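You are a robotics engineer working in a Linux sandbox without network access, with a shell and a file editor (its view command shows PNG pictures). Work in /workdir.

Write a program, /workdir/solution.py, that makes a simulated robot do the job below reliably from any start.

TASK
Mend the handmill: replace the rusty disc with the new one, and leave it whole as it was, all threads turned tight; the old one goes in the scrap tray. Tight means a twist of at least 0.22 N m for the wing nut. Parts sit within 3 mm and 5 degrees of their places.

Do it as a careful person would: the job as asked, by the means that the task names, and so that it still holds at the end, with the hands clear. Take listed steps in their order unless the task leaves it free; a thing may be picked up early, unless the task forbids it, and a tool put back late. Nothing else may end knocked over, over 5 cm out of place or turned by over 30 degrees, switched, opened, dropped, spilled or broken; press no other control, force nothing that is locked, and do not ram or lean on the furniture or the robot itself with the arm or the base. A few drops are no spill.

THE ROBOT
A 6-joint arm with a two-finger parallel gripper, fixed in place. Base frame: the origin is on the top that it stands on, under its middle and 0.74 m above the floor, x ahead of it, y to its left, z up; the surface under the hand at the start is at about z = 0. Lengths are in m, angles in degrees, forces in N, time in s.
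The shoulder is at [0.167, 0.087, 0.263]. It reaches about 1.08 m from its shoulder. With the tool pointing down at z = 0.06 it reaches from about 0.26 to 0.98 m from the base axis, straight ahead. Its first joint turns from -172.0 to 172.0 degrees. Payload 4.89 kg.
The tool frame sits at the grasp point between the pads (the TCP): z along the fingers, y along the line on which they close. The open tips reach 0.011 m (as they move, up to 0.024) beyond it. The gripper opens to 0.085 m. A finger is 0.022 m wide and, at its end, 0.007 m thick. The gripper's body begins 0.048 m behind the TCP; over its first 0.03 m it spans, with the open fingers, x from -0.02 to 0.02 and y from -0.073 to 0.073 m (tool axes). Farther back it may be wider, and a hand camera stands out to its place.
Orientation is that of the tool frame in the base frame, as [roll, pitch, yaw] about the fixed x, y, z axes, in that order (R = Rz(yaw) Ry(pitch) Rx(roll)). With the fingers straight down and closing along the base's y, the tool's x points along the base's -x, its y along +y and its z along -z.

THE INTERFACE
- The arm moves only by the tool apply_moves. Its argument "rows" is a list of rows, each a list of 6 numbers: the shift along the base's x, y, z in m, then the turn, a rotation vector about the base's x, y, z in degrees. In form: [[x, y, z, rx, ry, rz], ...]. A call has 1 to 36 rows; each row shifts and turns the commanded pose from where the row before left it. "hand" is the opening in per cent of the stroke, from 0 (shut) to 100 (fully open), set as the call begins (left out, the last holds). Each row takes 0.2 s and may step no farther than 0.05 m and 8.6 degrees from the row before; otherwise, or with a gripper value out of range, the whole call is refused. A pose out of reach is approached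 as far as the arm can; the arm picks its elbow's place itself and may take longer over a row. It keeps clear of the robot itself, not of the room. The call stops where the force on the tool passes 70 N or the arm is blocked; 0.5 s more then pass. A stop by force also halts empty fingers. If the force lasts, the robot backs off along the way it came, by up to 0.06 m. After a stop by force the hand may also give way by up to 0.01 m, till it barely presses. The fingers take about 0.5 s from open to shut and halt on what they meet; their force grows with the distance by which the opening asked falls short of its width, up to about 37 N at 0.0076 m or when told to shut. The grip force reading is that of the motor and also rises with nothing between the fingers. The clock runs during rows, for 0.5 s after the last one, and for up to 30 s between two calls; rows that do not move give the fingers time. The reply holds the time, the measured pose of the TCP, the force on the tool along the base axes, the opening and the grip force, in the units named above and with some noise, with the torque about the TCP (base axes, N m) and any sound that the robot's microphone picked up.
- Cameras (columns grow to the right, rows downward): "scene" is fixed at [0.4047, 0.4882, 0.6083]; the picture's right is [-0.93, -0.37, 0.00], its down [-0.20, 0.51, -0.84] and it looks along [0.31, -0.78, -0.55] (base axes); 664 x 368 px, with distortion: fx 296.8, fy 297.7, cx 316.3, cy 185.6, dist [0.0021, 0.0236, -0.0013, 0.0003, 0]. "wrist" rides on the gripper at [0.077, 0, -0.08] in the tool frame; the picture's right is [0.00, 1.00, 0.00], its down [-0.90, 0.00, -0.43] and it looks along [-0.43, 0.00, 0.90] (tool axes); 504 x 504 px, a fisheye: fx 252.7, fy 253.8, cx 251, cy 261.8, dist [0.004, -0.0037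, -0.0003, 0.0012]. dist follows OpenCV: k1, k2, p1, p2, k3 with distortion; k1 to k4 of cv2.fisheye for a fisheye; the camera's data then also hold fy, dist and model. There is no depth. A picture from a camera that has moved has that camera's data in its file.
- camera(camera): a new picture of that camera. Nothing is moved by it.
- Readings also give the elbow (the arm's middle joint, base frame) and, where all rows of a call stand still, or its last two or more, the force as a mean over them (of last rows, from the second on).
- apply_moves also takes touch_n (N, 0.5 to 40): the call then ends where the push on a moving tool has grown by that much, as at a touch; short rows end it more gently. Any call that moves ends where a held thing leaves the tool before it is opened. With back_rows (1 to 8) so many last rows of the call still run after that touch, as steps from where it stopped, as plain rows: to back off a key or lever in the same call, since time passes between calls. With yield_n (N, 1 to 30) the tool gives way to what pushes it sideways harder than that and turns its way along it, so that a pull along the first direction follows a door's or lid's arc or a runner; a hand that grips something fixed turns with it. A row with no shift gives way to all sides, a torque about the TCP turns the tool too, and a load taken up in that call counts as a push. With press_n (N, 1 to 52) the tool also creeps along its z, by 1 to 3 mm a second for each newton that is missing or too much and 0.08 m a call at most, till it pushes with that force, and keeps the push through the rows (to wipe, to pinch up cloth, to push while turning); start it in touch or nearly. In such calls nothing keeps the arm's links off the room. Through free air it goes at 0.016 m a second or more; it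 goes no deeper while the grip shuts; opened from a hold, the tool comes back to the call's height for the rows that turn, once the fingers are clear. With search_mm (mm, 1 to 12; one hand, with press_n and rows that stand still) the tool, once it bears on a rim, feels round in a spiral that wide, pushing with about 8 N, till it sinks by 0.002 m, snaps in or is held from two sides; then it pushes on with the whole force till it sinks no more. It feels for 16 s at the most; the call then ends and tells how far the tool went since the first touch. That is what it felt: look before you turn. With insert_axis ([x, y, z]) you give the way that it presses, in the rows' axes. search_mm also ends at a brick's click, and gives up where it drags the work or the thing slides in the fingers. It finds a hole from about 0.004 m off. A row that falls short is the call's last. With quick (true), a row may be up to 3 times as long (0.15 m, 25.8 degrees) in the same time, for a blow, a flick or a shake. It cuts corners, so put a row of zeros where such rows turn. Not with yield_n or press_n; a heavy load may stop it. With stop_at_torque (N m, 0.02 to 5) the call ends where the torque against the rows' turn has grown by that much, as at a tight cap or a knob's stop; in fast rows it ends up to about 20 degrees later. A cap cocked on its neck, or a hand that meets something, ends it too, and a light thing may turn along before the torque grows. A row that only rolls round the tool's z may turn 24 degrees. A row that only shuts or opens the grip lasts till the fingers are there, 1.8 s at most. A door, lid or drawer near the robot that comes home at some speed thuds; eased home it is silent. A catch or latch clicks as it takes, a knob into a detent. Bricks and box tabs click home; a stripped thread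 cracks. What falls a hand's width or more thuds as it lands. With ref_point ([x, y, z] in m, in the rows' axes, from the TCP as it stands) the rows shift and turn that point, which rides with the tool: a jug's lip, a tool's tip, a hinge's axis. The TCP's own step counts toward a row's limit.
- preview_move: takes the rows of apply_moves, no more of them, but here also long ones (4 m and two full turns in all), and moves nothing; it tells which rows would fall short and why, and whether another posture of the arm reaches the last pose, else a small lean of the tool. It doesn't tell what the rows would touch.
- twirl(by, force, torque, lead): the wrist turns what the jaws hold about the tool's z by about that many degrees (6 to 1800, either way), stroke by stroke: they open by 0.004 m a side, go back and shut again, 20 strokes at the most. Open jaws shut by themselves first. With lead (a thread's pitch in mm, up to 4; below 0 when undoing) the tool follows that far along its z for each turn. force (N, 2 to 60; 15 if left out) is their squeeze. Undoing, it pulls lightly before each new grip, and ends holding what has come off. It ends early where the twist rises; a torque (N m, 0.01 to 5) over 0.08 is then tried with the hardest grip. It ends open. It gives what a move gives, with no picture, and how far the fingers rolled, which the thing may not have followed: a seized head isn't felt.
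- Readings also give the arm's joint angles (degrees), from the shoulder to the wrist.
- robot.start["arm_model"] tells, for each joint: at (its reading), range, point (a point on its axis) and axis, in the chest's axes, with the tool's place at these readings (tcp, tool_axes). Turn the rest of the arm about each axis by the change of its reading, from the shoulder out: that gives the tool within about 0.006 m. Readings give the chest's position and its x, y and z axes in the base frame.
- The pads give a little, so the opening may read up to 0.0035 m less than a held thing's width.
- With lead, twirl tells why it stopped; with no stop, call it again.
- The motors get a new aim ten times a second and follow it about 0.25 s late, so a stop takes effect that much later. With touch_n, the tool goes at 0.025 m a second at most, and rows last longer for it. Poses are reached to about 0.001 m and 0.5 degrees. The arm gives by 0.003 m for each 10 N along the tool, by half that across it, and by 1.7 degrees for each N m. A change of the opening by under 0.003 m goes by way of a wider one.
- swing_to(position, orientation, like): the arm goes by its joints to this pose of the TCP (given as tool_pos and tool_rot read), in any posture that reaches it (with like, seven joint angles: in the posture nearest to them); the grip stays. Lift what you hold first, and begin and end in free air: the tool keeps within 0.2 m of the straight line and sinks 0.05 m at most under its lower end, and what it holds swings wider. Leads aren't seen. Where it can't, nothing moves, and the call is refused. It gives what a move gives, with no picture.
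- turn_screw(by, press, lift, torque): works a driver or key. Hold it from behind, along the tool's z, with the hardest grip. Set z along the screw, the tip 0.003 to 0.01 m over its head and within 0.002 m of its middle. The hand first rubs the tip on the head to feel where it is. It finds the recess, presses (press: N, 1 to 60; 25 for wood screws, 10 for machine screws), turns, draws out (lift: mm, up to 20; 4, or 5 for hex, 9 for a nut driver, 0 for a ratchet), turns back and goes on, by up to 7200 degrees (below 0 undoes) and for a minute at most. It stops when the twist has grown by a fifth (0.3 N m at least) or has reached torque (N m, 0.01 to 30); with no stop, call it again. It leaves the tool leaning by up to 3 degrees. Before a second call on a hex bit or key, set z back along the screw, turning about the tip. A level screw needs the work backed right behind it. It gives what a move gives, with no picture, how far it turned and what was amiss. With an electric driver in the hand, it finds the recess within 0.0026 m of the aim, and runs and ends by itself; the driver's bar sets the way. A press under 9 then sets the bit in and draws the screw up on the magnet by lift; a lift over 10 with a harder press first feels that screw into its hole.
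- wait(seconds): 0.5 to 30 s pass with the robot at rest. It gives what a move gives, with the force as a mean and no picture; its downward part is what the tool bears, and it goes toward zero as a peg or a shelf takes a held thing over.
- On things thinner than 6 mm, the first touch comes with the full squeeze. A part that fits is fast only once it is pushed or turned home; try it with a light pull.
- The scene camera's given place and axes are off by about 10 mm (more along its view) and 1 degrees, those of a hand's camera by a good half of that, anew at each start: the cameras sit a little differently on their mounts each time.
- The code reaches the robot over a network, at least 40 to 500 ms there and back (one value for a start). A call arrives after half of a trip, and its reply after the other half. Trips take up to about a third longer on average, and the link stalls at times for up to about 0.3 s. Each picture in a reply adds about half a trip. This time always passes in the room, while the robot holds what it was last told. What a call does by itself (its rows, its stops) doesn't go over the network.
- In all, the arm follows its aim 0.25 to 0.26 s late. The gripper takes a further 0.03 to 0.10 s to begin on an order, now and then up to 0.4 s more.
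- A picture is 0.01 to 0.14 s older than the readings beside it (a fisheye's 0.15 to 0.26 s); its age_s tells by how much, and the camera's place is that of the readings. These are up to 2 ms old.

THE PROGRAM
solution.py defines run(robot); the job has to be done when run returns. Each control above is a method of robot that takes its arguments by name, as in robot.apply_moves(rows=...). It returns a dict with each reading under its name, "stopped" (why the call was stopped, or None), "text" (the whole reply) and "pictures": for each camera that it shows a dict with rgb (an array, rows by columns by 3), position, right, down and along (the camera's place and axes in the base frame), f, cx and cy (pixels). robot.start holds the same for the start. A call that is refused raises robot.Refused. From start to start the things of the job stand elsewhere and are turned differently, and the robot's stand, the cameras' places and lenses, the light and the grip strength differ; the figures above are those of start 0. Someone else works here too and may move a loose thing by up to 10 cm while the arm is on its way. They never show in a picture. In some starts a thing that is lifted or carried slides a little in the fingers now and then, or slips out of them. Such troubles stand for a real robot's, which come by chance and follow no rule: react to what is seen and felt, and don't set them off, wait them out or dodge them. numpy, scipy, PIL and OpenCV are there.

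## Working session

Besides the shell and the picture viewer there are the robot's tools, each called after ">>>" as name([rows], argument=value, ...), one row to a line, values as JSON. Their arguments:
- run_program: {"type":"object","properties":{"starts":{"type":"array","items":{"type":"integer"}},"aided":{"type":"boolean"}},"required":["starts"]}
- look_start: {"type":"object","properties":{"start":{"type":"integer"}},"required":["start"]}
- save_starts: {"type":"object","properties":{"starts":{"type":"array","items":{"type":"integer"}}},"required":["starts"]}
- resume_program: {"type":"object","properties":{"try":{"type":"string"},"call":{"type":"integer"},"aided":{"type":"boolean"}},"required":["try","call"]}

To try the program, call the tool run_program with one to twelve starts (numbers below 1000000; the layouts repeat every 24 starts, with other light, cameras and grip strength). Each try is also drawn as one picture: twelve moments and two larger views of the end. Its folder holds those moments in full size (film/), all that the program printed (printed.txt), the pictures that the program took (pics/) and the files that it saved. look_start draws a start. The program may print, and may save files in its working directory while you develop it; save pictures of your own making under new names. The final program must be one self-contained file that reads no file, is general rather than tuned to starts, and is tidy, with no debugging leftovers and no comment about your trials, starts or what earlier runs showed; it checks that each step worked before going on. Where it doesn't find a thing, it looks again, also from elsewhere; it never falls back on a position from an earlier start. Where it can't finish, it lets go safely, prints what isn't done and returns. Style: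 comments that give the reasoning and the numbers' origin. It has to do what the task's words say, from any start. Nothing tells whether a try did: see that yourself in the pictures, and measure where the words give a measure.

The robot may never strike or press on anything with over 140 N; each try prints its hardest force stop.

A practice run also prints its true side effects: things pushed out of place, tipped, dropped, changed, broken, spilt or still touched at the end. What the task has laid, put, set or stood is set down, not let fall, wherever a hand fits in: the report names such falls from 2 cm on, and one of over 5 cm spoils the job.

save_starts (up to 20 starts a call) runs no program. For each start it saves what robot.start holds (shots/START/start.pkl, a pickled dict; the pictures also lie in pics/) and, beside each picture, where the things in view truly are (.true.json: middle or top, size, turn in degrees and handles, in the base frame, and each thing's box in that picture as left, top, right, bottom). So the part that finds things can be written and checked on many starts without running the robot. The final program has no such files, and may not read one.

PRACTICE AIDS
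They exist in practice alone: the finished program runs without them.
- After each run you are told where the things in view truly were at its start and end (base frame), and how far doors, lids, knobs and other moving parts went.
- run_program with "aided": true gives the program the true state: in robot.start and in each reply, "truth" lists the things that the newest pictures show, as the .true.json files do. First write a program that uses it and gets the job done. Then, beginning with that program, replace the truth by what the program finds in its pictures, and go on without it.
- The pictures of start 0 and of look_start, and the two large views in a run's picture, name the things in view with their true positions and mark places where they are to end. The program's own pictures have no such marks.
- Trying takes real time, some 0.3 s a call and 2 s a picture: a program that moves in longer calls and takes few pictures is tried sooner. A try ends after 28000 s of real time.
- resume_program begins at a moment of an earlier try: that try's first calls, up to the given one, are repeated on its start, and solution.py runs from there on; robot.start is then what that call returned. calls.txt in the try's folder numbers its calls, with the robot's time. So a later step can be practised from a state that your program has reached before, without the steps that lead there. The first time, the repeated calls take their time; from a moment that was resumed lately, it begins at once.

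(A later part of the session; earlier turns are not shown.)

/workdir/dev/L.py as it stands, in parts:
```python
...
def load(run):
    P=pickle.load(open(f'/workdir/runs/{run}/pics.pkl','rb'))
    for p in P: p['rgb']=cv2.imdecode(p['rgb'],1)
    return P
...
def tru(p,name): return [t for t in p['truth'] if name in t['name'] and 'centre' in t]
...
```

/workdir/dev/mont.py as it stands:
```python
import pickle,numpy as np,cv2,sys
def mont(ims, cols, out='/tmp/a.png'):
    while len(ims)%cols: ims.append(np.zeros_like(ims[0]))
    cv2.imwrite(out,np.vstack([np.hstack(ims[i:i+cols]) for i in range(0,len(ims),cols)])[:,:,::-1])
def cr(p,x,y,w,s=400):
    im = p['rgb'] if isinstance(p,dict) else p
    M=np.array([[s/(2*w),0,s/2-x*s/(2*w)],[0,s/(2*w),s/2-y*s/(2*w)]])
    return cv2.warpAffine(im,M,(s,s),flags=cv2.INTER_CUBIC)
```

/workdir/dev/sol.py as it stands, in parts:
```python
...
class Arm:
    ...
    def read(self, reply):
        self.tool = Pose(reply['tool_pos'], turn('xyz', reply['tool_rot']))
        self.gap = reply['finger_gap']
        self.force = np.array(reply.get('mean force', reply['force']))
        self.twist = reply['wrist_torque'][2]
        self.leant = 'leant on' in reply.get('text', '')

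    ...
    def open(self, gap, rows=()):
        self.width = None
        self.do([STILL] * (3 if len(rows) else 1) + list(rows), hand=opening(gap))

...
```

```bash
cd /workdir/dev; sed -n 270,452p p4.py
```

```text
        share, pose = fit(views, model, guess, (4, 4, 6, lean, lean, 6), others)
        flat = Pose(pose.t, turn('z', pose.yaw - guess.yaw) @ guess.R)
        if np.linalg.norm(row(flat, pose)[3:]) < 5:  # within the error of the fit, so it lies flat
            share, pose = fit(views, model, flat, (2, 2, 3, 0, 0, 3), others, reaches=(3, 2))
        return share, along_ribs(views, pose) if part is self.new else pose

    def identify(self, part, views, lead):
        """The pose of a part near a lead, whichever way it lies, or None."""
        aloft = lead.t[2] > 0.05
        centre = lead.t if aloft else np.r_[lead.t[:2], 0.005]
        guesses = (pose for rest in part.rests for _, pose in part.spot(views, rest, centre, 0.13, 3))
        found, least = None, 0.45 if part in self.nuts else 0.55  # false matches stay under 0.3 and 0.4
        for guess in itertools.chain([lead] * bool(aloft), guesses):
            share, pose = self.make_out(part, views, guess)
            if share > least and self.plausible(part, pose):
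                found, least = pose, share
            if least > 0.7:
                break
        return found

    def locate(self, part):
        """Find a loose part: where it was, else nearby, else by looking round from higher up."""
        leads, part.leads = [*part.leads, part.pose], ()
        centres = [part.pose.t, self.mill.t]
        for _ in range(2 * TRIES):
            if not leads and centres:
                views, below = self.look_round(centres.pop(0), 0.3), np.r_[self.arm.tool.t[:2], 0.005]
                finds = [find for rest in part.rests for find in part.spot(views, rest, below, 0.45, 8)]
                for _, pose in sorted(finds, key=lambda find: -find[0]):
                    fresh = all(apart(pose.t, lead.t) > 0.06 for lead in leads)
                    if len(leads) < 4 and fresh and self.plausible(part, pose):
                        leads.append(pose)
            if leads:
                lead = leads.pop(0)
                pose = self.identify(part, self.look_at(lead.t, self.clear(lead.t) + part.hold / 4), lead)
                if pose and apart(pose.t, lead.t) < 0.03:  # half a turn doesn't show, so keep track of it
                    part.pose = pose * spun(180 * (pose.R[:, 0] @ part.pose.R[:, 0] < 0))
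                    return
                if pose:  # it has moved: look again from over it
                    leads.insert(0, pose)
        raise Stuck(f'the {part.name} cannot be found')

    def plausible(self, part, pose):
        """Whether a find is on the table, within reach and not another part that looks alike."""
        others = [other.pose.t for other in self.lying_about(part) if part in self.nuts]
        return (self.room_at(pose.t)[0] > 0.005 and 0.2 < apart(pose.t, self.arm.axis) < 0.9
                and all(apart(pose.t, t) > 0.025 for t in others))

    # ---- picking up and setting down

    def close_on(self, part, pose):
        """Grip a part that stands at pose; tells whether the fingers have it."""
        arm, widths, crowding = self.arm, part.grips(pose), self.crowding(part, pose.t)

        def cost(goal):
            crosswise = widths[goal] != part.width  # only serves to get a part out of a tight place
            toppled = part.rest(goal.inv() * pose).tilt / 180
            later = self.awkward(self.mill * YOKE_SEAT * pose.inv() * goal) if part is self.yoke else 0
            return crowding(goal, widths[goal]) + 0.15 * crosswise + toppled + later

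        goal = self.best(widths, cost)
        over = raised(goal, 0.03)
        if not part.seat and apart(pose.t, self.mill.t) < 0.2:  # beside the mill, feel all the way down
            over = at_least(over, self.clear(over.t))
        self.go(over, hand=opening(widths[goal] + 0.018))
        if arm.feel_down(over.t[2] - goal.t[2], 5, 0.005):
            arm.shift(0.002 * UP)
        if arm.tool.t[2] > goal.t[2] + 0.014 or not arm.grip(widths[goal]):
            self.let_go(part)
            return False
        # As they close, the fingers centre the part and square it.
        self.held = Pose(arm.tool.inv()(pose.t) * (1, 0, 1), goal.R.T @ pose.R)
        return True

    def let_go(self, part):
        self.arm.open((self.arm.width or part.width) + 0.016)
        self.arm.shift(0.045 * UP)

    def take(self, part, pose):
        """Grip a part and lift it clear of its studs or its place; tells whether it is held as usual."""
        if not self.close_on(part, pose):
            return False
        part.seat, part.pose = None, pose
        self.arm.shift((0.072 if part is self.yoke else 0.03) * UP, 0.008)
        return self.arm.width == part.width and pose.tilt < 45

    def sits_well(self, part):
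        """See how the part sits in the fingers; tells whether it is still square and deep in them."""
        if part is self.old:
            return True
        views, tool, play = [self.picture()], self.arm.tool, (2, 0.5, 4, 0.5, 4, 0.3)
        share, pose = likeliest(fit(views, [(part.solids, Pose())], raised(tool * self.held, -drop), play,
                                    self.surroundings(part), tool.R, (8, 4, 2)) for drop in (0, 0.005, 0.01))
        change = (tool * self.held).inv() * pose
        if share < 0.5:
            return True
        square = change.tilt < 5 and apart(change.t, (0, 0)) < 0.0025
        if not square:
            self.held = tool.inv() * pose
        elif abs(change.t[2]) > 0.002:  # less is within the error of the fit
            self.held = self.held * Pose(change.t * UP)
        return square and self.held.t[2] < part.hold + 0.006

    def free_place(self, part):
        """A level place for a part, clear of the others and of all that is tall, well within reach."""
        size = {self.yoke: 0.085, self.new: 0.055}.get(part, 0.035)
        reach, to_mill = apart(self.map, self.arm.axis), apart(self.map, self.mill.t)
        side = bearing(self.map[..., :2] - self.arm.axis)
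        lacks = [3 * (size + 0.01 - self.flat), 2 * (0.14 - self.clearance), 0.245 - to_mill,
                 3 * (0.33 - reach), 0.2 * (0.39 - reach), reach - 0.72, 0.015 * (abs(side - 4) - 76),
                 size + 0.13 - apart(self.map, self.tray.t)]
        taken = {other: other.pose.t for other in self.lying_about(part)}
        if part in self.nuts and self.yoke.seat:  # the yoke needs the most room, so it chooses first
            taken[self.yoke] = self.free_place(self.yoke)
        for other, place in taken.items():
            room = {self.yoke: 0.13, self.new: 0.09}.get(other, 0.06)  # with the hand that will fetch it
            lacks.append(3 * (size + room - apart(self.map, place)))
        cost = np.maximum(lacks, 0).sum(0) + 0.02 * to_mill - 0.3 * self.floor
        y, x = np.unravel_index(cost.argmin(), cost.shape)
        return self.map[y, x] + self.floor[y, x] * UP

    def set_down(self, part, goal):
        """Lower the held part to the tool pose goal and let go; tells whether it came to rest there."""
        arm = self.arm
        there = arm.travel(raised(goal, 0.028), self.clear)
        if not (there and arm.feel_down(0.05) and arm.tool.t[2] < goal.t[2] + 0.016):
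            return False
        rest = arm.tool * self.held
        part.pose = level(np.r_[rest.t[:2], np.clip(rest.t[2], 0, 0.01)], rest.yaw)
        self.let_go(part)
        return True

    def park(self, part):
        """Set the held part down in a free place; a toppled one a quarter turn more upright, if may be."""
        for _ in range(TRIES):
            self.sits_well(part)
            place, rest = self.free_place(part), part.rest(self.held)
            goals = [level(place, yaw) * rest * self.held.inv() for yaw in range(0, 360, 20)]
            crowding = self.crowding(part, place)
            if self.set_down(part, self.best(goals, lambda goal: crowding(goal, self.arm.width))):
                return True
            self.flat = np.minimum(self.flat, apart(self.map, place) - 0.06)  # something lies there
            self.arm.shift(0.06 * UP)
        raise Stuck(f'there is no place for the {part.name}')

    def scrap(self, part):
        """Lay the rusty disc in the tray, off centre or leaning if the middle is out of reach."""
        arm = self.arm
        for _ in range(TRIES):
            self.locate_tray()
            # The wrist finds most room outward and, far round to the right, toward the front.
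            forward = np.interp(arm.swing(self.tray.t), (-110, -90), (50, 0))
            hinge, poses = turn('z', 90 + forward) @ arm.outward(self.tray.t), []
            for lean, x, y in itertools.product((0, 7, 14), (-0.026, 0, 0.026), (-0.016, 0, 0.016)):
                z = 0.004 + 0.045 * np.sin(np.radians(lean))  # its rim on the tray's floor
                place = Pose(self.tray((x, y, z)), rotation(lean * hinge))
                options = [place * spun(yaw) * self.held.inv() for yaw in range(0, 360, 30)]
                poses.append(min(options, key=self.awkward))
            if self.set_down(part, self.best(poses, lambda pose: apart(pose.t, self.tray.t))):
                self.locate_tray()
                self.locate(part)
                return bool((abs(self.tray.inv()(part.pose.t)) < (0.045, 0.035, 0.015)).all())
        raise Stuck('the rusty disc finds no rest in the tray')

    def move(self, part, put):
        """Fetch a part from wherever it is and put it; if it slips or doesn't take, begin again."""
        self.in_work = part
        for _ in range(2 * TRIES):
            try:
                if part.seat or put in (self.fit_part, self.screw_on):
                    self.locate_mill()
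                if self.fetch(part) and put(part):
                    return
                if self.arm.width:  # a new grip and a new look may do it
                    self.park(part)
            except Slipped:
                print(f'The {part.name} has slipped and is fetched again.')
                self.lose(part)
        raise Stuck(f'the {part.name} would not go where it should')

    def fetch(self, part):
        if not part.seat:
            self.locate(part)
```

```bash
cd /workdir; grep -v '^  #' runs/040_start1070/log.txt | cut -c1-200 | head -120; cat dev/L.py; ls runs/040_start1070 runs/040_start1070/film; cat runs/040_start1070/printed.txt
```

```text
1s find_mill:  <248.0 -348.0 0.0 y-70.0 t0.0>
38s map_table:  
38s survey: fix [ 0.3  2.8 14.5  3.5 -1.1  4. ] tray <215.0 -618.0 0.0 y110.0 t0.0> new <432.0 -16.0 5.0 y0.0 t0.0>
    fit <258.5 -350.0 0.0 y-69.9 t0.0> 0.66
49s locate_mill: <258.5 -350.0 0.0 y-69.9 t0.0> err [-0.6 -0.7  0. ] 0.1
49s make_room:  
    fit <258.4 -349.9 0.0 y-69.8 t0.0> 0.67
54s locate_mill: <258.4 -349.9 0.0 y-69.8 t0.0> err [-0.6 -0.7  0. ] 0.2
59s nut_on: <236.2 -289.7 127.9 y-70.8 t0.0> err [ 0.2 -0.7 -0.1] yaw -0.8 truetilt 0
177s unscrew: wing nut True
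177s sits_well: wing nut True held <0.0 0.0 25.5 y90.0 t180.0> share 0.75 held:err [-0.3  1.5 -0.8] yaw -3.9 truetilt 0
177s free_place: [ 490. -243.    0.]
177s free_place: [375.  92.  10.]
192s set_down: wing nut True
192s park: wing nut True
192s move: wing nut 
    fit <258.2 -349.0 0.0 y-69.9 t0.0> 0.65
200s locate_mill: <258.2 -349.0 0.0 y-69.9 t0.0> err [-0.9 -0.7  0. ] 0.1
205s nut_on: <280.2 -408.9 127.6 y-70.6 t0.0> err [ 0.2  0.1 -0.4] yaw -0.6 truetilt 0
326s unscrew: wing nut True
326s sits_well: wing nut True held <0.0 0.0 25.5 y90.0 t180.0> share 0.66 held:err [-0.3  0.5 -0.2] yaw -3.5 truetilt 0
326s free_place: [ 490. -243.    0.]
326s free_place: [ 330. -583.    0.]
339s set_down: wing nut True
339s park: wing nut True
339s move: wing nut 
    fit <258.3 -348.9 0.0 y-69.8 t0.0> 0.65
345s locate_mill: <258.3 -348.9 0.0 y-69.8 t0.0> err [-0.8 -0.6 -0. ] 0.2
354s close_on: yoke True
357s take: yoke True
357s sits_well: yoke True held <-1.5 -0.0 84.5 y-90.0 t180.0> share 0.74 held:err [-0.   0.1  0.1] yaw 0.2 truetilt 0
357s free_place: [ 490. -243.    0.]
369s set_down: yoke True
369s park: yoke True
369s move: yoke 
    fit <258.4 -348.7 0.0 y-70.0 t0.0> 0.67
375s locate_mill: <258.4 -348.7 0.0 y-70.0 t0.0> err [-0.7 -0.4 -0. ] -0.0
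382s close_on: rusty disc True
384s take: rusty disc True
388s locate_tray:  
397s set_down: rusty disc True
400s locate_tray:  
405s make_out: <210.5 -627.6 5.0 y0.0 t0.0> 0.93
405s locate: rusty disc <210.5 -627.6 5.0 y0.0 t0.0> err [-0.5 -0.6  1. ] yaw 15.0 truetilt 0
405s scrap: rusty disc True
405s move: rusty disc 
    fit <258.6 -349.6 0.0 y-69.9 t0.0> 0.55
411s locate_mill: <258.6 -349.6 0.0 y-69.9 t0.0> err [-0.5 -1.3 -0. ] 0.1
419s make_out: <427.4 -23.8 10.2 y-20.7 t0.0> 1.00
419s locate: new disc <427.4 -23.8 10.2 y-20.7 t0.0> err [0.4 0.2 0.2] yaw 0.3 truetilt 0
427s close_on: new disc True
429s take: new disc True
436s sits_well: new disc True held <0.5 0.0 37.6 y-94.5 t180.0> share 0.91 held:err [ 0.3 -0.2  0.5] yaw 9.8 truetilt 0
441s sink:  0.010750627310826849
445s sink:  0.013450627310826857
462s sink:  0.0075506273108268684
473s sink:  0.012050627310826845
475s fit_part: new disc False
475s sits_well: new disc False held <-2.1 -0.1 36.9 y-94.5 t174.7> share 0.94 held:err [0.6 0.8 0.6] yaw 11.8 truetilt 6
475s free_place: [445. -63.  10.]
489s set_down: new disc True
489s park: new disc True
    fit <258.4 -349.2 0.0 y-69.8 t0.0> 0.50
496s locate_mill: <258.4 -349.2 0.0 y-69.8 t0.0> err [-0.7 -0.9 -0. ] 0.2
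503s make_out: <445.4 -64.6 10.3 y7.7 t0.0> 1.00
503s locate: new disc <445.4 -64.6 10.3 y7.7 t0.0> err [ 0.4 -0.6  0.3] yaw 0.7 truetilt 0
511s close_on: new disc True
512s take: new disc True
520s sits_well: new disc True held <1.3 0.0 36.6 y-90.0 t180.0> share 0.84 held:err [-0.  -0.1 -0. ] yaw 5.2 truetilt 0
525s sink:  0.013093938003750555
529s sink:  0.01119393800375057
544s sink:  0.009293938003750557
557s sink:  0.012893938003750577
559s fit_part: new disc False
559s sits_well: new disc False held <3.4 0.2 36.6 y-90.0 t171.8> share 0.94 held:err [0.3 0.7 0.8] yaw 10.4 truetilt 8
559s free_place: [445. -63.  10.]
572s set_down: new disc True
572s park: new disc True
    fit <258.4 -349.2 0.0 y-69.8 t0.0> 0.55
578s locate_mill: <258.4 -349.2 0.0 y-69.8 t0.0> err [-0.7 -0.9 -0. ] 0.2
586s make_out: <445.7 -63.5 10.4 y9.5 t0.0> 1.00
586s locate: new disc <445.7 -63.5 10.4 y9.5 t0.0> err [-0.3 -0.5  0.4] yaw 0.5 truetilt 0
594s close_on: new disc True
595s take: new disc True
602s sits_well: new disc True held <0.3 -0.0 34.0 y-90.0 t180.0> share 0.91 held:err [-0.6 -0.1  0.3] yaw 0.2 truetilt 0
607s sink:  0.01371861237672925
612s sink:  0.0005186123767292328
621s excess: new disc 0.00034309887057409894
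621s fit_part: new disc True
621s move: new disc 
    fit <258.3 -349.1 0.0 y-70.0 t0.0> 0.60
625s locate_mill: <258.3 -349.1 0.0 y-70.0 t0.0> err [-0.8 -0.8 -0. ] 0.0
625s square_up:  
    fit <258.2 -348.9 0.0 y-70.0 t0.0> 0.60
630s locate_mill: <258.2 -348.9 0.0 y-70.0 t0.0> err [-0.9 -0.6 -0. ] 0.0
637s make_out: <489.8 -243.0 -0.4 y140.0 t0.0> 0.80
637s locate: yoke <489.8 -243.0 -0.4 y-40.0 t0.0> err [-0.2 -0.  -0.4] yaw -0.0 truetilt 0
644s close_on: yoke True
647s take: yoke True
652s sits_well: yoke True held <-0.3 -0.0 85.8 y-90.0 t180.0> share 0.76 held:err [-0.4 -0.1 -0.8] yaw 0.2 truetilt 0
660s sink:  -0.00040041752464081704
668s excess: yoke -0.00020000000000000573
668s fit_part: yoke True
668s move: yoke 
    fit <258.2 -348.7 0.0 y-70.1 t0.0> 0.55
673s locate_mill: <258.2 -348.7 0.0 y-70.1 t0.0> err [-0.9 -0.4 -0. ] -0.1
715s make_out: <663.9 -426.0 5.5 y87.4 t0.0> 0.28
715s make_out: <667.8 -419.4 12.8 y126.5 t90.0> 0.33
715s make_out: <707.4 -485.4 9.2 y94.5 t90.0> 0.18
715s make_out: <650.9 -408.8 12.4 y-0.0 t90.0> 0.25
715s make_out: <684.8 -496.7 6.3 y80.8 t90.0> 0.30
715s make_out: <685.9 -481.0 27.3 y92.0 t180.0> 0.22
715s make_out: <684.9 -427.3 29.4 y90.9 t180.0> 0.14
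715s make_out: <683.5 -272.5 27.4 y89.8 t174.7> 0.15
765s make_out: <329.4 -585.9 3.8 y2.3 t0.0> 0.82
765s make_out: <487.3 -767.9 5.1 y121.4 t0.0> 0.33
765s make_out: <585.0 -804.2 3.3 y138.5 t0.0> 0.19
765s make_out: <577.1 -790.5 16.2 y172.9 t90.0> 0.29
765s make_out: <468.9 -834.0 13.5 y0.2 t90.0> 0.28
765s make_out: <501.2 -777.1 13.4 y4.7 t89.4> 0.18
import sys,pickle,json,time,os,glob; sys.path.insert(0,'/workdir/dev')
exec(''.join(open(f'/workdir/dev/{f}.py').read() for f in ('p1','p2','p3','p4','ov')))
from mont import *
np.set_printoptions(suppress=True,precision=1,linewidth=200)
def load(run):
    P=pickle.load(open(f'/workdir/runs/{run}/pics.pkl','rb'))
    for p in P: p['rgb']=cv2.imdecode(p['rgb'],1)
    return P
def V(p,fix=None):
    v=View(p,p['fix'] if fix is None else fix); v.tool=Pose(*p['tool']); v.hand=[(fingers(p['gap']),v.tool)]; return v
def tru(p,name): return [t for t in p['truth'] if name in t['name'] and 'centre' in t]
def tpose(t):
    h={'wing nut':.012,'mill yoke':.039,'handmill body':0.07}.get(t['name'],.013)
    return level(t['centre'],t['yaw'])*Pose((0,-0.0095*(h==0.07),-h))
R=lambda p:f'<{(p.t*1000)} y{p.yaw:.1f} t{p.tilt:.1f}>'
runs/040_start1070:
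calls.txt
film
film.png
log.txt
maps.pkl
pics
pics.pkl
printed.txt
solution.py

runs/040_start1070/film:
00_0s.png
01_34s.png
02_69s.png
03_96s.png
04_141s.png
05_178s.png
06_259s.png
07_326s.png
08_450s.png
09_556s.png
10_726s.png
11_793s.png
Stopped, as the wing nut cannot be found. Not done: screw a wing nut tight, screw a wing nut tight, leave the mill whole in its place.
t 792.9 calls 444
```

```bash
cd /workdir/dev; cat > /tmp/a.py <<'E'
exec(open('L.py').read())
P=load('040_start1070')
print(P[0].keys())
for i,p in enumerate(P):
    ns=tru(p,'wing nut')
    print(i,p.get('time'),(np.array(p['tool'][0])*1000).round(),[(np.round(np.array(t['centre'])*1000).tolist()) for t in ns])
E
python3 /tmp/a.py; cat mont.py; cat dbg.py
```

```text
dict_keys(['position', 'right', 'down', 'along', 'f', 'cx', 'cy', 'fy', 'dist', 'model', 'age_s', 'rgb', 'tool', 'gap', 'truth', 'tag', 'fix', 'time'])
0 4.1 [ 248. -346.  332.] [[236.0, -289.0, 140.0], [280.0, -410.0, 140.0]]
1 8.1 [ 248. -348.  330.] [[236.0, -289.0, 140.0], [280.0, -410.0, 140.0]]
2 12.3 [ 248. -347.  330.] [[236.0, -289.0, 140.0], [280.0, -410.0, 140.0]]
3 16.3 [ 248. -347.  330.] [[236.0, -289.0, 140.0], [280.0, -410.0, 140.0]]
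4 19.2 [ 271. -468.  300.] [[236.0, -289.0, 140.0], [280.0, -410.0, 140.0]]
5 26.3 [ 268. -471.  300.] [[236.0, -289.0, 140.0], [280.0, -410.0, 140.0]]
6 28.9 [ 250. -317.  270.] [[236.0, -289.0, 140.0], [280.0, -410.0, 140.0]]
7 33.7 [ 249. -319.  270.] [[236.0, -289.0, 140.0], [280.0, -410.0, 140.0]]
8 38.5 [ 250. -320.  269.] [[236.0, -289.0, 140.0], [280.0, -410.0, 140.0]]
9 46.5 [ 221. -308.  219.] [[236.0, -289.0, 140.0], [280.0, -410.0, 140.0]]
10 48.6 [ 188. -366.  221.] [[236.0, -289.0, 140.0], [280.0, -410.0, 140.0]]
11 51.3 [ 188. -369.  220.] [[236.0, -289.0, 140.0], [280.0, -410.0, 140.0]]
12 53.5 [ 219. -306.  219.] [[236.0, -289.0, 140.0], [280.0, -410.0, 140.0]]
13 56.8 [ 196. -324.  225.] [[236.0, -289.0, 140.0], [280.0, -410.0, 140.0]]
14 58.7 [ 184. -338.  225.] [[236.0, -289.0, 140.0], [280.0, -410.0, 140.0]]
15 177.0 [ 238. -290.  186.] [[238.0, -291.0, 173.0], [280.0, -409.0, 140.0]]
16 197.5 [ 316. -307.  221.] [[379.0, 90.0, 22.0], [280.0, -409.0, 140.0]]
17 199.8 [ 247. -294.  216.] [[379.0, 90.0, 22.0], [280.0, -409.0, 140.0]]
18 202.6 [ 263. -340.  224.] [[379.0, 90.0, 22.0], [280.0, -409.0, 140.0]]
19 204.9 [ 337. -366.  225.] [[379.0, 90.0, 22.0], [280.0, -409.0, 140.0]]
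20 326.3 [ 280. -410.  186.] [[379.0, 90.0, 22.0], [280.0, -410.0, 173.0]]
21 343.1 [ 317. -306.  222.] [[379.0, 90.0, 22.0], [329.0, -583.0, 12.0]]
22 345.3 [ 246. -293.  221.] [[379.0, 90.0, 22.0], [329.0, -583.0, 12.0]]
23 356.8 [ 257. -347.  237.] [[379.0, 90.0, 22.0], [329.0, -583.0, 12.0]]
24 372.4 [ 309. -300.  220.] [[379.0, 90.0, 22.0], [329.0, -583.0, 12.0]]
25 374.7 [ 324. -376.  218.] [[379.0, 90.0, 22.0], [329.0, -583.0, 12.0]]
26 388.1 [ 265. -586.  250.] [[379.0, 90.0, 22.0], [329.0, -583.0, 12.0]]
27 399.7 [ 263. -597.  252.] [[379.0, 90.0, 22.0], [329.0, -583.0, 12.0]]
28 402.4 [ 284. -630.  132.] [[379.0, 90.0, 22.0], [329.0, -583.0, 12.0]]
29 404.7 [ 240. -560.  131.] [[379.0, 90.0, 22.0], [329.0, -583.0, 12.0]]
30 408.9 [ 331. -342.  219.] [[379.0, 90.0, 22.0], [329.0, -583.0, 12.0]]
31 411.3 [ 279. -279.  219.] [[379.0, 90.0, 22.0], [329.0, -583.0, 12.0]]
32 416.5 [398.  36. 132.] [[379.0, 90.0, 22.0], [329.0, -583.0, 12.0]]
33 418.9 [468.  46. 135.] [[379.0, 90.0, 22.0], [329.0, -583.0, 12.0]]
34 436.1 [ 258. -348.  154.] [[379.0, 90.0, 22.0], [329.0, -583.0, 12.0]]
35 474.9 [ 257. -351.  164.] [[379.0, 90.0, 22.0], [329.0, -583.0, 12.0]]
36 493.3 [ 316. -309.  216.] [[379.0, 90.0, 22.0], [329.0, -583.0, 12.0]]
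37 495.5 [ 246. -293.  216.] [[379.0, 90.0, 22.0], [329.0, -583.0, 12.0]]
38 500.4 [381. -34. 133.] [[379.0, 90.0, 22.0], [329.0, -583.0, 12.0]]
39 502.7 [448.   6. 134.] [[379.0, 90.0, 22.0], [329.0, -583.0, 12.0]]
40 519.6 [ 258. -347.  154.] [[379.0, 90.0, 22.0], [329.0, -583.0, 12.0]]
41 558.8 [ 260. -343.  163.] [[379.0, 90.0, 22.0], [329.0, -583.0, 12.0]]
42 576.4 [ 318. -307.  219.] [[379.0, 90.0, 22.0], [329.0, -583.0, 12.0]]
43 578.5 [ 244. -292.  220.] [[379.0, 90.0, 22.0], [329.0, -583.0, 12.0]]
44 583.3 [381. -33. 136.] [[379.0, 90.0, 22.0], [329.0, -583.0, 12.0]]
45 585.7 [450.   8. 135.] [[379.0, 90.0, 22.0], [329.0, -583.0, 12.0]]
46 602.5 [ 259. -349.  152.] [[379.0, 90.0, 22.0], [329.0, -583.0, 12.0]]
47 622.9 [ 332. -342.  222.] [[379.0, 90.0, 22.0], [329.0, -583.0, 12.0]]
48 625.3 [ 279. -282.  219.] [[379.0, 90.0, 22.0], [329.0, -583.0, 12.0]]
49 627.8 [ 278. -281.  219.] [[379.0, 90.0, 22.0], [329.0, -583.0, 12.0]]
50 629.9 [ 330. -339.  218.] [[379.0, 90.0, 22.0], [329.0, -583.0, 12.0]]
51 634.2 [ 465. -175.  145.] [[379.0, 90.0, 22.0], [329.0, -583.0, 12.0]]
52 636.6 [ 545. -195.  144.] [[379.0, 90.0, 22.0], [329.0, -583.0, 12.0]]
53 652.2 [ 257. -350.  244.] [[379.0, 90.0, 22.0], [329.0, -583.0, 12.0]]
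54 670.3 [ 279. -278.  218.] [[379.0, 90.0, 22.0], [329.0, -583.0, 12.0]]
55 672.7 [ 331. -341.  218.] [[379.0, 90.0, 22.0], [329.0, -583.0, 12.0]]
56 678.9 [357. 158. 132.] [[379.0, 90.0, 22.0], [329.0, -583.0, 12.0]]
57 680.8 [387. 163. 133.] [[379.0, 90.0, 22.0], [329.0, -583.0, 12.0]]
58 685.0 [515.  51. 299.] [[379.0, 90.0, 22.0], [329.0, -583.0, 12.0]]
59 688.9 [515.  53. 299.] [[379.0, 90.0, 22.0], [329.0, -583.0, 12.0]]
60 693.1 [514.  52. 300.] [[379.0, 90.0, 22.0], [329.0, -583.0, 12.0]]
61 697.0 [515.  52. 299.] [[379.0, 90.0, 22.0], [329.0, -583.0, 12.0]]
62 705.0 [ 138. -327.  202.] [[379.0, 90.0, 22.0], [329.0, -583.0, 12.0]]
63 707.2 [ 126. -382.  200.] [[379.0, 90.0, 22.0], [329.0, -583.0, 12.0]]
64 713.3 [ 549. -283.  131.] [[379.0, 90.0, 22.0], [329.0, -583.0, 12.0]]
65 715.3 [ 549. -283.  132.] [[379.0, 90.0, 22.0], [329.0, -583.0, 12.0]]
66 722.1 [ 226. -294.  202.] [[379.0, 90.0, 22.0], [329.0, -583.0, 12.0]]
67 724.5 [ 202. -374.  201.] [[379.0, 90.0, 22.0], [329.0, -583.0, 12.0]]
68 727.9 [ 260. -351.  299.] [[379.0, 90.0, 22.0], [329.0, -583.0, 12.0]]
69 731.9 [ 258. -350.  299.] [[379.0, 90.0, 22.0], [329.0, -583.0, 12.0]]
70 736.0 [ 258. -349.  298.] [[379.0, 90.0, 22.0], [329.0, -583.0, 12.0]]
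71 739.9 [ 258. -349.  299.] [[379.0, 90.0, 22.0], [329.0, -583.0, 12.0]]
72 749.3 [355. 156. 130.] [[379.0, 90.0, 22.0], [329.0, -583.0, 12.0]]
73 751.4 [394. 164. 131.] [[379.0, 90.0, 22.0], [329.0, -583.0, 12.0]]
74 763.1 [ 328. -738.  134.] [[379.0, 90.0, 22.0], [329.0, -583.0, 12.0]]
75 765.2 [ 330. -739.  132.] [[379.0, 90.0, 22.0], [329.0, -583.0, 12.0]]
76 775.0 [ 542. -280.  201.] [[379.0, 90.0, 22.0], [329.0, -583.0, 12.0]]
77 777.0 [ 542. -282.  200.] [[379.0, 90.0, 22.0], [329.0, -583.0, 12.0]]
78 786.3 [  67. -675.  133.] [[379.0, 90.0, 22.0], [329.0, -583.0, 12.0]]
79 788.3 [  66. -674.  132.] [[379.0, 90.0, 22.0], [329.0, -583.0, 12.0]]
import pickle,numpy as np,cv2,sys
def mont(ims, cols, out='/tmp/a.png'):
    while len(ims)%cols: ims.append(np.zeros_like(ims[0]))
    cv2.imwrite(out,np.vstack([np.hstack(ims[i:i+cols]) for i in range(0,len(ims),cols)])[:,:,::-1])
def cr(p,x,y,w,s=400):
    im = p['rgb'] if isinstance(p,dict) else p
    M=np.array([[s/(2*w),0,s/2-x*s/(2*w)],[0,s/(2*w),s/2-y*s/(2*w)]])
    return cv2.warpAffine(im,M,(s,s),flags=cv2.INTER_CUBIC)


# ================= development harness =================
import pickle as _pk, sys as _sys, traceback as _tb, time as _time
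np.set_printoptions(suppress=True, precision=1, linewidth=200)
_LOG = open('log.txt', 'w'); _PICS = []; _S = {'truth': None, 't': 0, 'n': 0, 'job': None}
_DROP = {}; _SEED = 0; _MAXDROP = 4; _TILT = 0
def _log(*a): print(*a, file=_LOG, flush=True)
def _P(p): return 'None' if p is None else f'<{p.t[0]*1e3:.1f} {p.t[1]*1e3:.1f} {p.t[2]*1e3:.1f} y{p.yaw:.1f} t{p.tilt:.1f}>'
def _stack():
    return '.'.join(f.name for f in _tb.extract_stack()[:-2] if f.name in _NAMES and f.name not in ('mend', 'do', 'look_from', 'go', 'move', 'fetch', 'shift'))[-48:]
class _Proxy:
    def __init__(s, r): s.r = r; s.start = r.start; s.Refused = r.Refused
    def preview_move(s, **k):
        _S['n'] += 1; o = s.r.preview_move(**k)
        if 'would fall short' in o: _log(f"  #{_S['n']} preview {_stack()} n{len(k['rows'])} {o['text'][:110]}")
        return o
    def camera(s, **k):
        _S['n'] += 1; o = s.r.camera(**k); p = dict(o['pictures'][k['camera']]); j = _S['job']
        T = o.get('truth'); _S['truth'] = T['things'] if isinstance(T, dict) else T
        p.update(tool=(j.arm.tool.t, j.arm.tool.R), gap=j.arm.gap, truth=_S['truth'], tag=_stack(), fix=j.fix, time=_S['t'])
        p['rgb'] = cv2.imencode('.png', p['rgb'])[1]; _PICS.append(p); return o
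    def apply_moves(s, **k):
        j = _S['job']; st = _stack()
        if _DROP and j and j.arm.width and 'hand' not in k and (st.endswith(('travel', 'take')) or st.endswith('unscrew') and j.in_work.seat is None) \
                and _S.setdefault('rng', np.random.default_rng(int(abs(s.start['tool_pos'][0]) * 1e4) + _SEED)).random() < _DROP.get(j.in_work.name, 0) and _S.get('drops', 0) < _MAXDROP:
            _S['drops'] = _S.get('drops', 0) + 1
            n = int(_S['rng'].integers(1, len(k['rows']) + 1)); w = j.arm.width
            s.moves(**{**k, 'rows': k['rows'][:n]})
            if _TILT:
                a = _S['rng'].normal(size=2); a *= _S['rng'].uniform(0, _TILT) / np.linalg.norm(a) / 4
                s.moves(rows=[[0, 0, 0, *a, 0]] * 4)
            s.moves(rows=[STILL] * 2, hand=opening(w + 0.012))
            o = s.moves(rows=[STILL] * 4, hand=opening(w - 0.012))
            if _TILT: o = s.moves(rows=[[0, 0, 0, *-a, 0]] * 4)
            _log(f"DROPPED {j.in_work.name} in {st} row {n}/{len(k['rows'])} at {np.array(o['tool_pos']) * 1e3}")
            o = dict(o); o['stopped'] = 'the held thing left the tool'; return o
        return s.moves(**k)
    def moves(s, **k):
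        _S['n'] += 1; o = s.r.apply_moves(**k); _S['t'] = o['time']; rows = np.array(k['rows'])
        extra = [l for l in o['text'].split('\n') if not l.startswith(('time', 'tool_', 'force', 'mean force', 'wrist_', 'finger_', 'gripper_', 'joint', 'elbow', 'chest'))]
        extra = ' '.join(extra).replace("the force on the tool changed by as much as was asked; the commanded pose now lies on the row's line, as far along as the tool got", 'TOUCH')
        opt = ' '.join(f'{a[:5]}={v:.3g}' for a, v in k.items() if a != 'rows' and np.isscalar(v))
        f = o.get('mean force', o['force'])
        _log(f"  #{_S['n']} {o['time']:.0f}s {_stack()} n{len(rows)} dz{rows[:,2].sum()*1e3:.1f} rz{rows[:,5].sum():.0f} {opt} -> {np.array(o['tool_pos'])*1e3} j{o['joint angles'][-1]:.1f} F{np.array(f)} T{o['wrist_torque']} g{o['finger_gap']*1e3:.1f}/{o['gripper_force']:.0f} {extra[:260]}")
        return o
def _err(name, pose, period=360):
    c = [t for t in _S['truth'] or [] if name in t['name'] and 'centre' in t]
    if not c or pose is None: return ''
    h = {'wing nut': .012, 'yoke': .039}.get(name, .013); q = pose((0, 0, h)); t = min(c, key=lambda t: np.linalg.norm(q - t['centre']))
    return f"err {(q - t['centre'])*1e3} yaw {wrap(pose.yaw - t['yaw'], period):.1f} truetilt {t['tilt']}"
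def _after(name, job, a, r):
    if name == 'lose':
        o = job.robot.r.camera(camera='scene'); _S['n'] += 1; T = o.get('truth') or []
        return a[0].name + ' ' + str([(t['centre'], t['yaw'], t['tilt']) for t in (T['things'] if isinstance(T, dict) else T) if a[0].name in t['name'] and 'centre' in t])
    if name == 'locate_mill':
        c = [t for t in _S['truth'] or [] if 'body' in t['name']]
        return _P(job.mill) + (f" err {(job.mill((0,.0095,.07)) - c[0]['centre'])*1e3} {wrap(job.mill.yaw - c[0]['yaw']):.1f}" if c else '')
    if name == 'locate': return f'{a[0].name} {_P(a[0].pose)} {_err(a[0].name, a[0].pose, a[0].period)}'
    if name == 'nut_on': return f'{_P(r)} {_err("wing nut", r, 180)}'
    if name == 'sits_well': return f'{a[0].name} {r} ' + f"held {_P(job.held)} share {_S.get('share', 0):.2f} "  + 'held:' + _err(a[0].name, job.arm.tool * job.held, a[0].period)
    if name == 'survey': return f'fix {job.fix*1e3} tray {_P(job.tray)} new {_P(job.new.pose)}'
    if name == 'free_place': return f'{r*1e3}'
    if name == 'make_out': return f'{_P(r[1])} {r[0]:.2f}'
    return f'{getattr(a[0], "name", a[0] if np.isscalar(a[0]) else "") if a else ""} {_P(r) if isinstance(r, Pose) else r if np.isscalar(r) or isinstance(r, tuple) else ""}'
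_NAMES = {n for c in (Job, Arm) for n in vars(c) if not n.startswith('_')}
def _wrap(name):
    f = getattr(Job, name)
    def g(job, *a, **k):
        try: r = f(job, *a, **k)
        except (Slipped, Stuck) as e: _log(f"{_S['t']:.0f}s {name} RAISED {type(e).__name__} {e}"); raise
        _log(f"{_S['t']:.0f}s {name}: {_after(name, job, a, r)}"); return r
    setattr(Job, name, g)
for _n in [n for n in vars(Job) if n in _NAMES and n not in ('picture', 'lookout', 'look_from', 'look_round', 'look_at', 'awkward', 'crowding', 'identify', 'room_at', 'assembly', 'surroundings', 'plausible', 'best', 'clear', 'go', 'lying_about', 'fetch', 'straddle', 'fork', 'mend', 'let_go')]: _wrap(_n)
_init = Job.__init__
def _init2(job, robot): _init(job, robot); _S['job'] = job
Job.__init__ = _init2
_fit = fit
def fit(views, parts, *a, **k):
    r = _fit(views, parts, *a, **k)
    _S['shares'] = (_S.get('shares', []) + [r[0]])[-3:]; _S['share'] = max(_S['shares'])
    if len(parts) > 1 or parts[0][0] is BODY: _log(f'    fit {_P(r[1])} {r[0]:.2f}')
    return r
_run = run
def run(robot):
    try: _run(_Proxy(robot))
    except Exception: print(_tb.format_exc()[-400:])
    finally:
        j = _S['job']; print('t', _S['t'], 'calls', _S['n'])
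        _pk.dump(_PICS, open('pics.pkl', 'wb')); _pk.dump({k: v for k, v in vars(j).items() if isinstance(v, np.ndarray)}, open('maps.pkl', 'wb'))
```

View /workdir/runs/040_start1070/film.png

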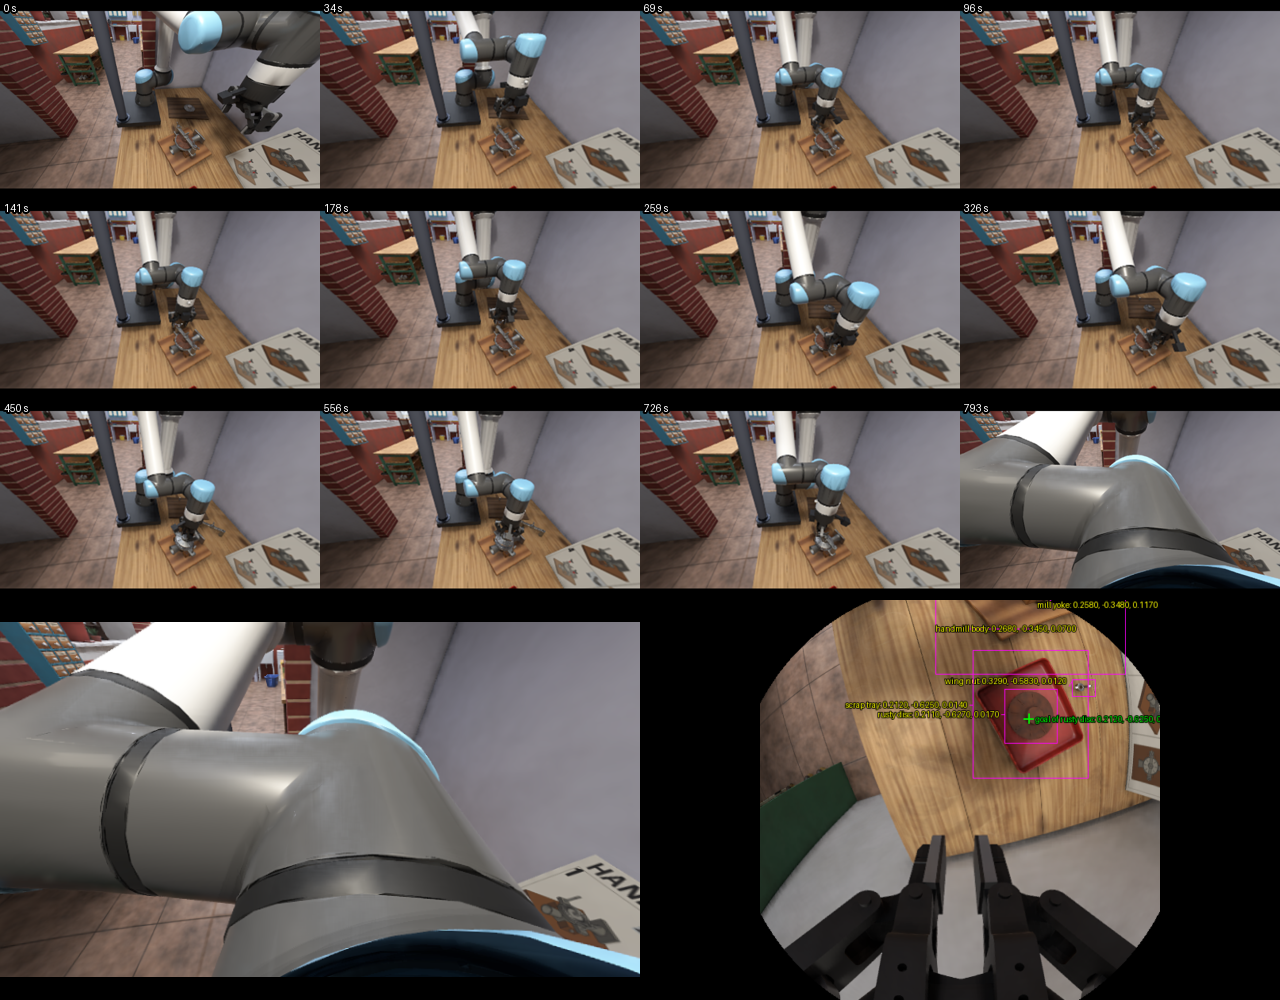

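```bash
cd /workdir/dev; cat > /tmp/a.py <<'E'
exec(open('L.py').read())
P=load('040_start1070')
mont([P[i]['rgb'] for i in (56,57,72,73)],2)
E
python3 /tmp/a.py; cat p1.py
```

```text
"""Mend the handmill: swap its rusty disc for the new one and screw it together again.

Lengths are in m and angles in degrees unless noted; the shapes of the parts are in mm.
"""
import itertools
from dataclasses import dataclass

import cv2
import numpy as np
from scipy import ndimage
from scipy.optimize import least_squares
from scipy.spatial import ConvexHull
from scipy.spatial.transform import Rotation as Rot


# ---------------------------------------------------------------- geometry

UP = np.array([0.0, 0.0, 1.0])


def wrap(angle, period=360.0):
    return (angle + period / 2) % period - period / 2


def turn(axis, angle):
    return Rot.from_euler(axis, angle, degrees=True).as_matrix()


def rotation(vector):
    return Rot.from_rotvec(vector, degrees=True).as_matrix()


def heading(angle):
    return turn('z', angle)[:, 0]


def bearing(vector):
    return np.degrees(np.arctan2(vector[..., 1], vector[..., 0]))


def apart(a, b):
    """Distance seen from above."""
    return np.linalg.norm(np.asarray(a)[..., :2] - np.asarray(b)[..., :2], axis=-1)


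def grid(centre, half, cell, z=0.0):
    """The points of a square plan around centre."""
    steps = np.arange(-round(half / cell), round(half / cell) + 1) * cell
    x, y = np.meshgrid(centre[0] + steps, centre[1] + steps)
    return np.dstack([x, y, np.full_like(x, z)])


class Pose:
    """A rigid placement: calling it maps points, multiplying chains placements."""

    def __init__(self, t=(0, 0, 0), R=np.eye(3)):
        self.t, self.R = np.array(t, float), np.array(R, float)
        self.yaw = bearing(self.R[:, 0])
        self.tilt = np.degrees(np.arccos(np.clip(self.R[2, 2], -1, 1)))

    def __call__(self, points):
        return np.asarray(points) @ self.R.T + self.t

    def __mul__(self, other):
        return Pose(self(other.t), self.R @ other.R)

    def inv(self):
        return Pose(-self.R.T @ self.t, self.R.T)


def level(t, yaw):
    return Pose(t, turn('z', yaw))


def spun(yaw):
    return Pose(R=turn('z', yaw))


# ---------------------------------------------------------------- the parts

BRIGHT, DULL, VAGUE = 1, 2, 3  # stands out from the wood / does not / is not to be trusted


class Solid:
    """A convex piece of a part, given by its corners in mm."""

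    def __init__(self, corners, finish=BRIGHT):
        self.corners, self.finish = np.array(corners, float) / 1000, finish
        planes = np.unique(ConvexHull(self.corners).equations.round(7), axis=0)
        self.normals, self.offsets = planes[:, :3], planes[:, 3]
        self.middle = (self.corners.min(0) + self.corners.max(0)) / 2
        self.radius = np.linalg.norm(self.corners - self.middle, axis=1).max()


def rod(rings, x=0, finish=BRIGHT, sides=20):
    """An upright turned piece; rings are (radius, z)."""
    angles = np.arange(sides) * 2 * np.pi / sides
    return Solid([(x + r * np.cos(a), r * np.sin(a), z) for r, z in rings for a in angles], finish)


def pipe(rings, z):
    """A turned piece that lies along y; rings are (radius, y)."""
    angles = np.arange(20) * np.pi / 10
    return Solid([(r * np.cos(a), y, z + r * np.sin(a)) for r, y in rings for a in angles])


def box(xs, ys, zs, finish=BRIGHT):
    return Solid(list(itertools.product(xs, ys, zs)), finish)


# Sizes are measured from close pictures. A part's origin is the middle of its foot, with x
# along the nut's wings, the yoke's bar or the mill's two studs.
WING = ((6, 1), (11, 3), (17, 9), (21, 16), (21, 19.5), (19, 23), (15.5, 24), (11, 20), (6, 10))
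NUT = [rod([(7.5, 0), (7.5, 12)]), rod([(4.3, -0.05), (4.3, 12.05)], 0, DULL),
       *(Solid([(side * x, y, z) for y in (-2.5, 2.5) for x, z in WING]) for side in (-1, 1))]
YOKE = [box((-56, 56), (-8.5, 8.5), (36, 49.5)), rod([(13, 34.5), (13, 51)]),
        rod([(4, 51), (4, 62)]), box((-3.5, 3.5), (-14, 14), (60, 75)),
        *(rod([(11, 0), (11, 50)], x) for x in (-64, 64)),
        *(rod([(4.6, -0.05), (4.6, 50.05)], x, DULL) for x in (-64, 64))]
BODY = [rod([(49, 74), (49, 86)], sides=40), box((-78, 78), (-13.5, 13.5), (66, 76)),
        box((-36, 36), (108, 116), (16, 82)), pipe([(14, 0), (14, 80)], 47),
        pipe([(14, 80), (18, 108)], 47), pipe([(17, -45), (22, -76)], 47),
        *(rod([(4, 76), (4, 142)], x) for x in (-64, 64))]
PLATE, HUB = [(45, 0), (45, 4.5), (16, 9)], [(16, 5), (16, 26)]
DISC = [rod(PLATE, sides=40), rod(HUB, 0, VAGUE)]
DULL_DISC = [rod(PLATE, 0, DULL, 40), rod(HUB, 0, DULL)]
PLINTH = [box((-100, 100), (-110, 130), (0, 20))]
TRAY = [box((-85, 85), (-75, 75), (0, 24))]
BOARD = [box((-130, 130), (-150, 150), (0, 10))]

DISC_SEAT, YOKE_SEAT = Pose((0, 0, 0.086)), Pose((0, 0, 0.078))  # in the mill's frame
NUT_SEATS = [Pose((-0.064, 0, 0.128)), Pose((0.064, 0, 0.128))]
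WHOLE_MILL = [(BODY, Pose()), (DULL_DISC, DISC_SEAT), (YOKE, YOKE_SEAT),
              *((NUT, seat) for seat in NUT_SEATS)]


def trace(eye, rays, scene):
    """Cast rays into a list of (solids, pose): the depth, item and finish that each meets."""
    shape, rays = rays.shape[:-1], rays.reshape(-1, 3)
    depth, owner = np.full(len(rays), np.inf), np.full(len(rays), -1)
    look = np.zeros(len(rays), int)
    for item, (solids, pose) in enumerate(scene):
        origin, d = pose.inv()(eye), rays @ pose.R
        for solid in solids:
            c = solid.middle - origin
            near = np.flatnonzero(c @ c - (d @ c) ** 2 < solid.radius ** 2)
            slope = d[near] @ solid.normals.T + 1e-12
            t = -(solid.normals @ origin + solid.offsets) / slope
            front = np.where(slope < 0, t, -np.inf)
            enter, leave = front.max(1), np.where(slope > 0, t, np.inf).min(1)
            hit = (enter > 0) & (enter < leave) & (enter < depth[near])
            i, face = near[hit], front[hit].argmax(1)
            depth[i], owner[i], look[i] = enter[hit], item, solid.finish
            if solid.finish == BRIGHT:  # steel that mirrors the table takes on its colour
                bounce = rays[i, 2] - 2 * slope[hit, face] * (solid.normals[face] @ pose.R[2])
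                look[i[bounce < -0.55]] = DULL
    return depth.reshape(shape), owner.reshape(shape), look.reshape(shape)


def relief(scene, centre, half, cell, side=1):
    """Heights and finishes of a scene on a square plan, as seen from 9 m above, or from below."""
    rays = grid((0, 0), half, cell, -9.0 * side)
    rays /= np.linalg.norm(rays, axis=2, keepdims=True)
    depth, _, look = trace(np.r_[centre[:2], 9 * side], rays, scene)
    return side * (9 - depth), look


# ---------------------------------------------------------------- pictures

def sample(image, px):
    px = px.astype(np.float32)
    return cv2.remap(image, px[..., 0], px[..., 1], cv2.INTER_LINEAR)


def ramp(value, none, full):
    return np.clip((value - none) / (full - none), 0, 1).astype(np.float32)


class View:
    """A picture with its camera and the colour maps that tell the things apart."""

    def __init__(self, picture, fix=np.zeros(6)):
        self.picture = picture
        self.focal = np.array([picture['f'], picture.get('fy', picture['f'])])
        self.centre = np.array([picture['cx'], picture['cy']])
        self.fisheye = picture.get('model') == 'fisheye'
        self.radial = np.array(picture['dist'][:4 if self.fisheye else 2])
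        self.hand = []
        self.mount(fix)
        r, g, b = np.moveaxis(cv2.GaussianBlur(picture['rgb'].astype('f4'), (0, 0), 0.6) + 4, 2, 0)
        self.light = np.log((r + g + b) / 3)
        self.tint = np.dstack([r - 1.08 * b, b])  # first layer: zero on steel, however bright
        # log(R/B) is near 0.1 on steel and over 0.45 on wood and rust; log(R/G) less half of
        # that is about -0.04 on the table, 0.03 on the board, 0.1 on rust and 0.4 on the tray.
        self.warm = np.log(r / b)
        self.ruddy = np.log(r / g) - self.warm / 2
        wood = self.ruddy[(self.warm > 0.45) & (self.ruddy < 0.02)]
        if wood.size > 5000:  # the table gives away the camera's colour cast
            self.ruddy -= np.percentile(wood, 30) + 0.045
        y, x = np.indices(r.shape)
        self.seen = np.ones(r.shape, np.float32)
        self.clear = self.seen
        if self.fisheye:  # the image circle; the fingers stand in its lower two fifths
            self.seen = (np.hypot(x - self.centre[0], y - self.centre[1]) < 255).astype('f4')
            self.clear = self.seen * (y < self.centre[1] + 45)

    def mount(self, fix):
        """Place the camera, with a shift and turn of its own axes as the correction."""
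        axes = np.column_stack([self.picture[key] for key in ('right', 'down', 'along')])
        axes = Rot.from_matrix(axes).as_matrix()
        self.eye = self.picture['position'] + axes @ fix[:3]
        self.axes = axes @ Rot.from_rotvec(fix[3:]).as_matrix()

    def stretch(self, t):
        return 1 + t * t * np.polyval(self.radial[::-1], t * t)

    def project(self, points):
        q = (np.asarray(points) - self.eye) @ self.axes
        r = np.hypot(q[..., 0], q[..., 1]) + 1e-12
        t = np.minimum(np.arctan2(r, q[..., 2]), 1.3)
        t = t if self.fisheye else np.tan(t)
        return q[..., :2] * (t * self.stretch(t) / r)[..., None] * self.focal + self.centre

    def rays(self, px):
        m = (np.asarray(px, float) - self.centre) / self.focal
        t = r = np.linalg.norm(m, axis=-1, keepdims=True) + 1e-12
        for _ in range(4):
            t = r / self.stretch(t)
        t = t if self.fisheye else np.arctan(t)
        return np.concatenate([m * np.sin(t) / r, np.cos(t)], -1) @ self.axes.T

    def on_table(self, px):
        d = self.rays(px)
        return self.eye - d * self.eye[2] / np.minimum(d[..., 2:], -1e-3)


def steel(view):
    return ramp(view.warm, 0.46, 0.18)


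def red(view):
    """The tray's gloss pales its colour but leaves this ratio near 0.4; that of rust is near 0.17."""
    return ramp(view.ruddy / np.clip(view.warm, 0.5, 0.85), 0.26, 0.33)


def rust(view):
    return ramp(view.ruddy, 0.01, 0.08) * ramp(view.warm, 0.25, 0.4) * (1 - red(view))


def table_wood(view):
    return ramp(view.ruddy, 0.012, -0.012) * ramp(view.warm, 0.3, 0.4)


def board_wood(view):
    return ramp(view.ruddy, -0.012, 0.012) * ramp(view.warm, 0.25, 0.35) * (1 - red(view))


def plan(views, colour, points):
    """A colour map at these points: 0.5 where all views show it, -0.5 where none does."""
    total, weight = 0, 0
    for view in views:
        px = view.project(points)
        total = total + sample((colour(view) - 0.5) * view.clear, px)
        weight = weight + sample(view.clear, px)
    return total / np.maximum(weight, 1)


def likeness(views, colour, scene, centre, half, cell, yaws):
    """How well a level thing would match at each yaw and each cell of a square, up to 1.

    The thing's top view is cut into layers, and each is compared with the pictures as they
    fall on a plane at that height: the colour should be on the thing and not just beside it.
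    """
    size = max(apart(pose(s.corners), (0, 0)).max() for solids, pose in scene for s in solids)
    height, look = relief(scene, (0, 0), size + 5 * cell, cell)
    inside = (look == BRIGHT) | (look == VAGUE)
    distance, nearest = ndimage.distance_transform_edt(~inside, return_indices=True)
    beside = (distance > 1) & (distance <= 4.5)
    weights = (inside / inside.sum() - beside / beside.sum()).astype(np.float32)
    layers = np.round(height[tuple(nearest)] / (3 * cell)) * 3 * cell
    margin = len(weights) // 2
    scores = 0
    for z in np.unique(layers[weights != 0]):
        shown = plan(views, colour, grid(centre, (round(half / cell) + margin) * cell, cell, centre[2] + z))
        spins = (cv2.getRotationMatrix2D((margin, margin), -float(yaw), 1) for yaw in yaws)
        stencils = (cv2.warpAffine(weights * (layers == z), spin, weights.shape) for spin in spins)
        scores = scores + np.array([cv2.matchTemplate(shown, s, cv2.TM_CCORR) for s in stencils])
    return scores


def spot(views, cues, centre, half, cell, yaws=(0,), count=1, spacing=0.05):
    """The best few places for a thing as (score, pose); its cues are (colour, scene) pairs."""
    scores = np.mean([likeness(views, *cue, centre, half, cell, yaws) for cue in cues], axis=0)
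    points, found = grid(centre, half, cell, centre[2]), []
    for _ in range(count):
        k, y, x = np.unravel_index(scores.argmax(), scores.shape)
        found.append((float(scores[k, y, x]), level(points[y, x], yaws[k])))
        scores[:, apart(points, points[y, x]) < spacing] = -1
    return found


def likeliest(finds):
    return max(finds, key=lambda find: find[0])
```

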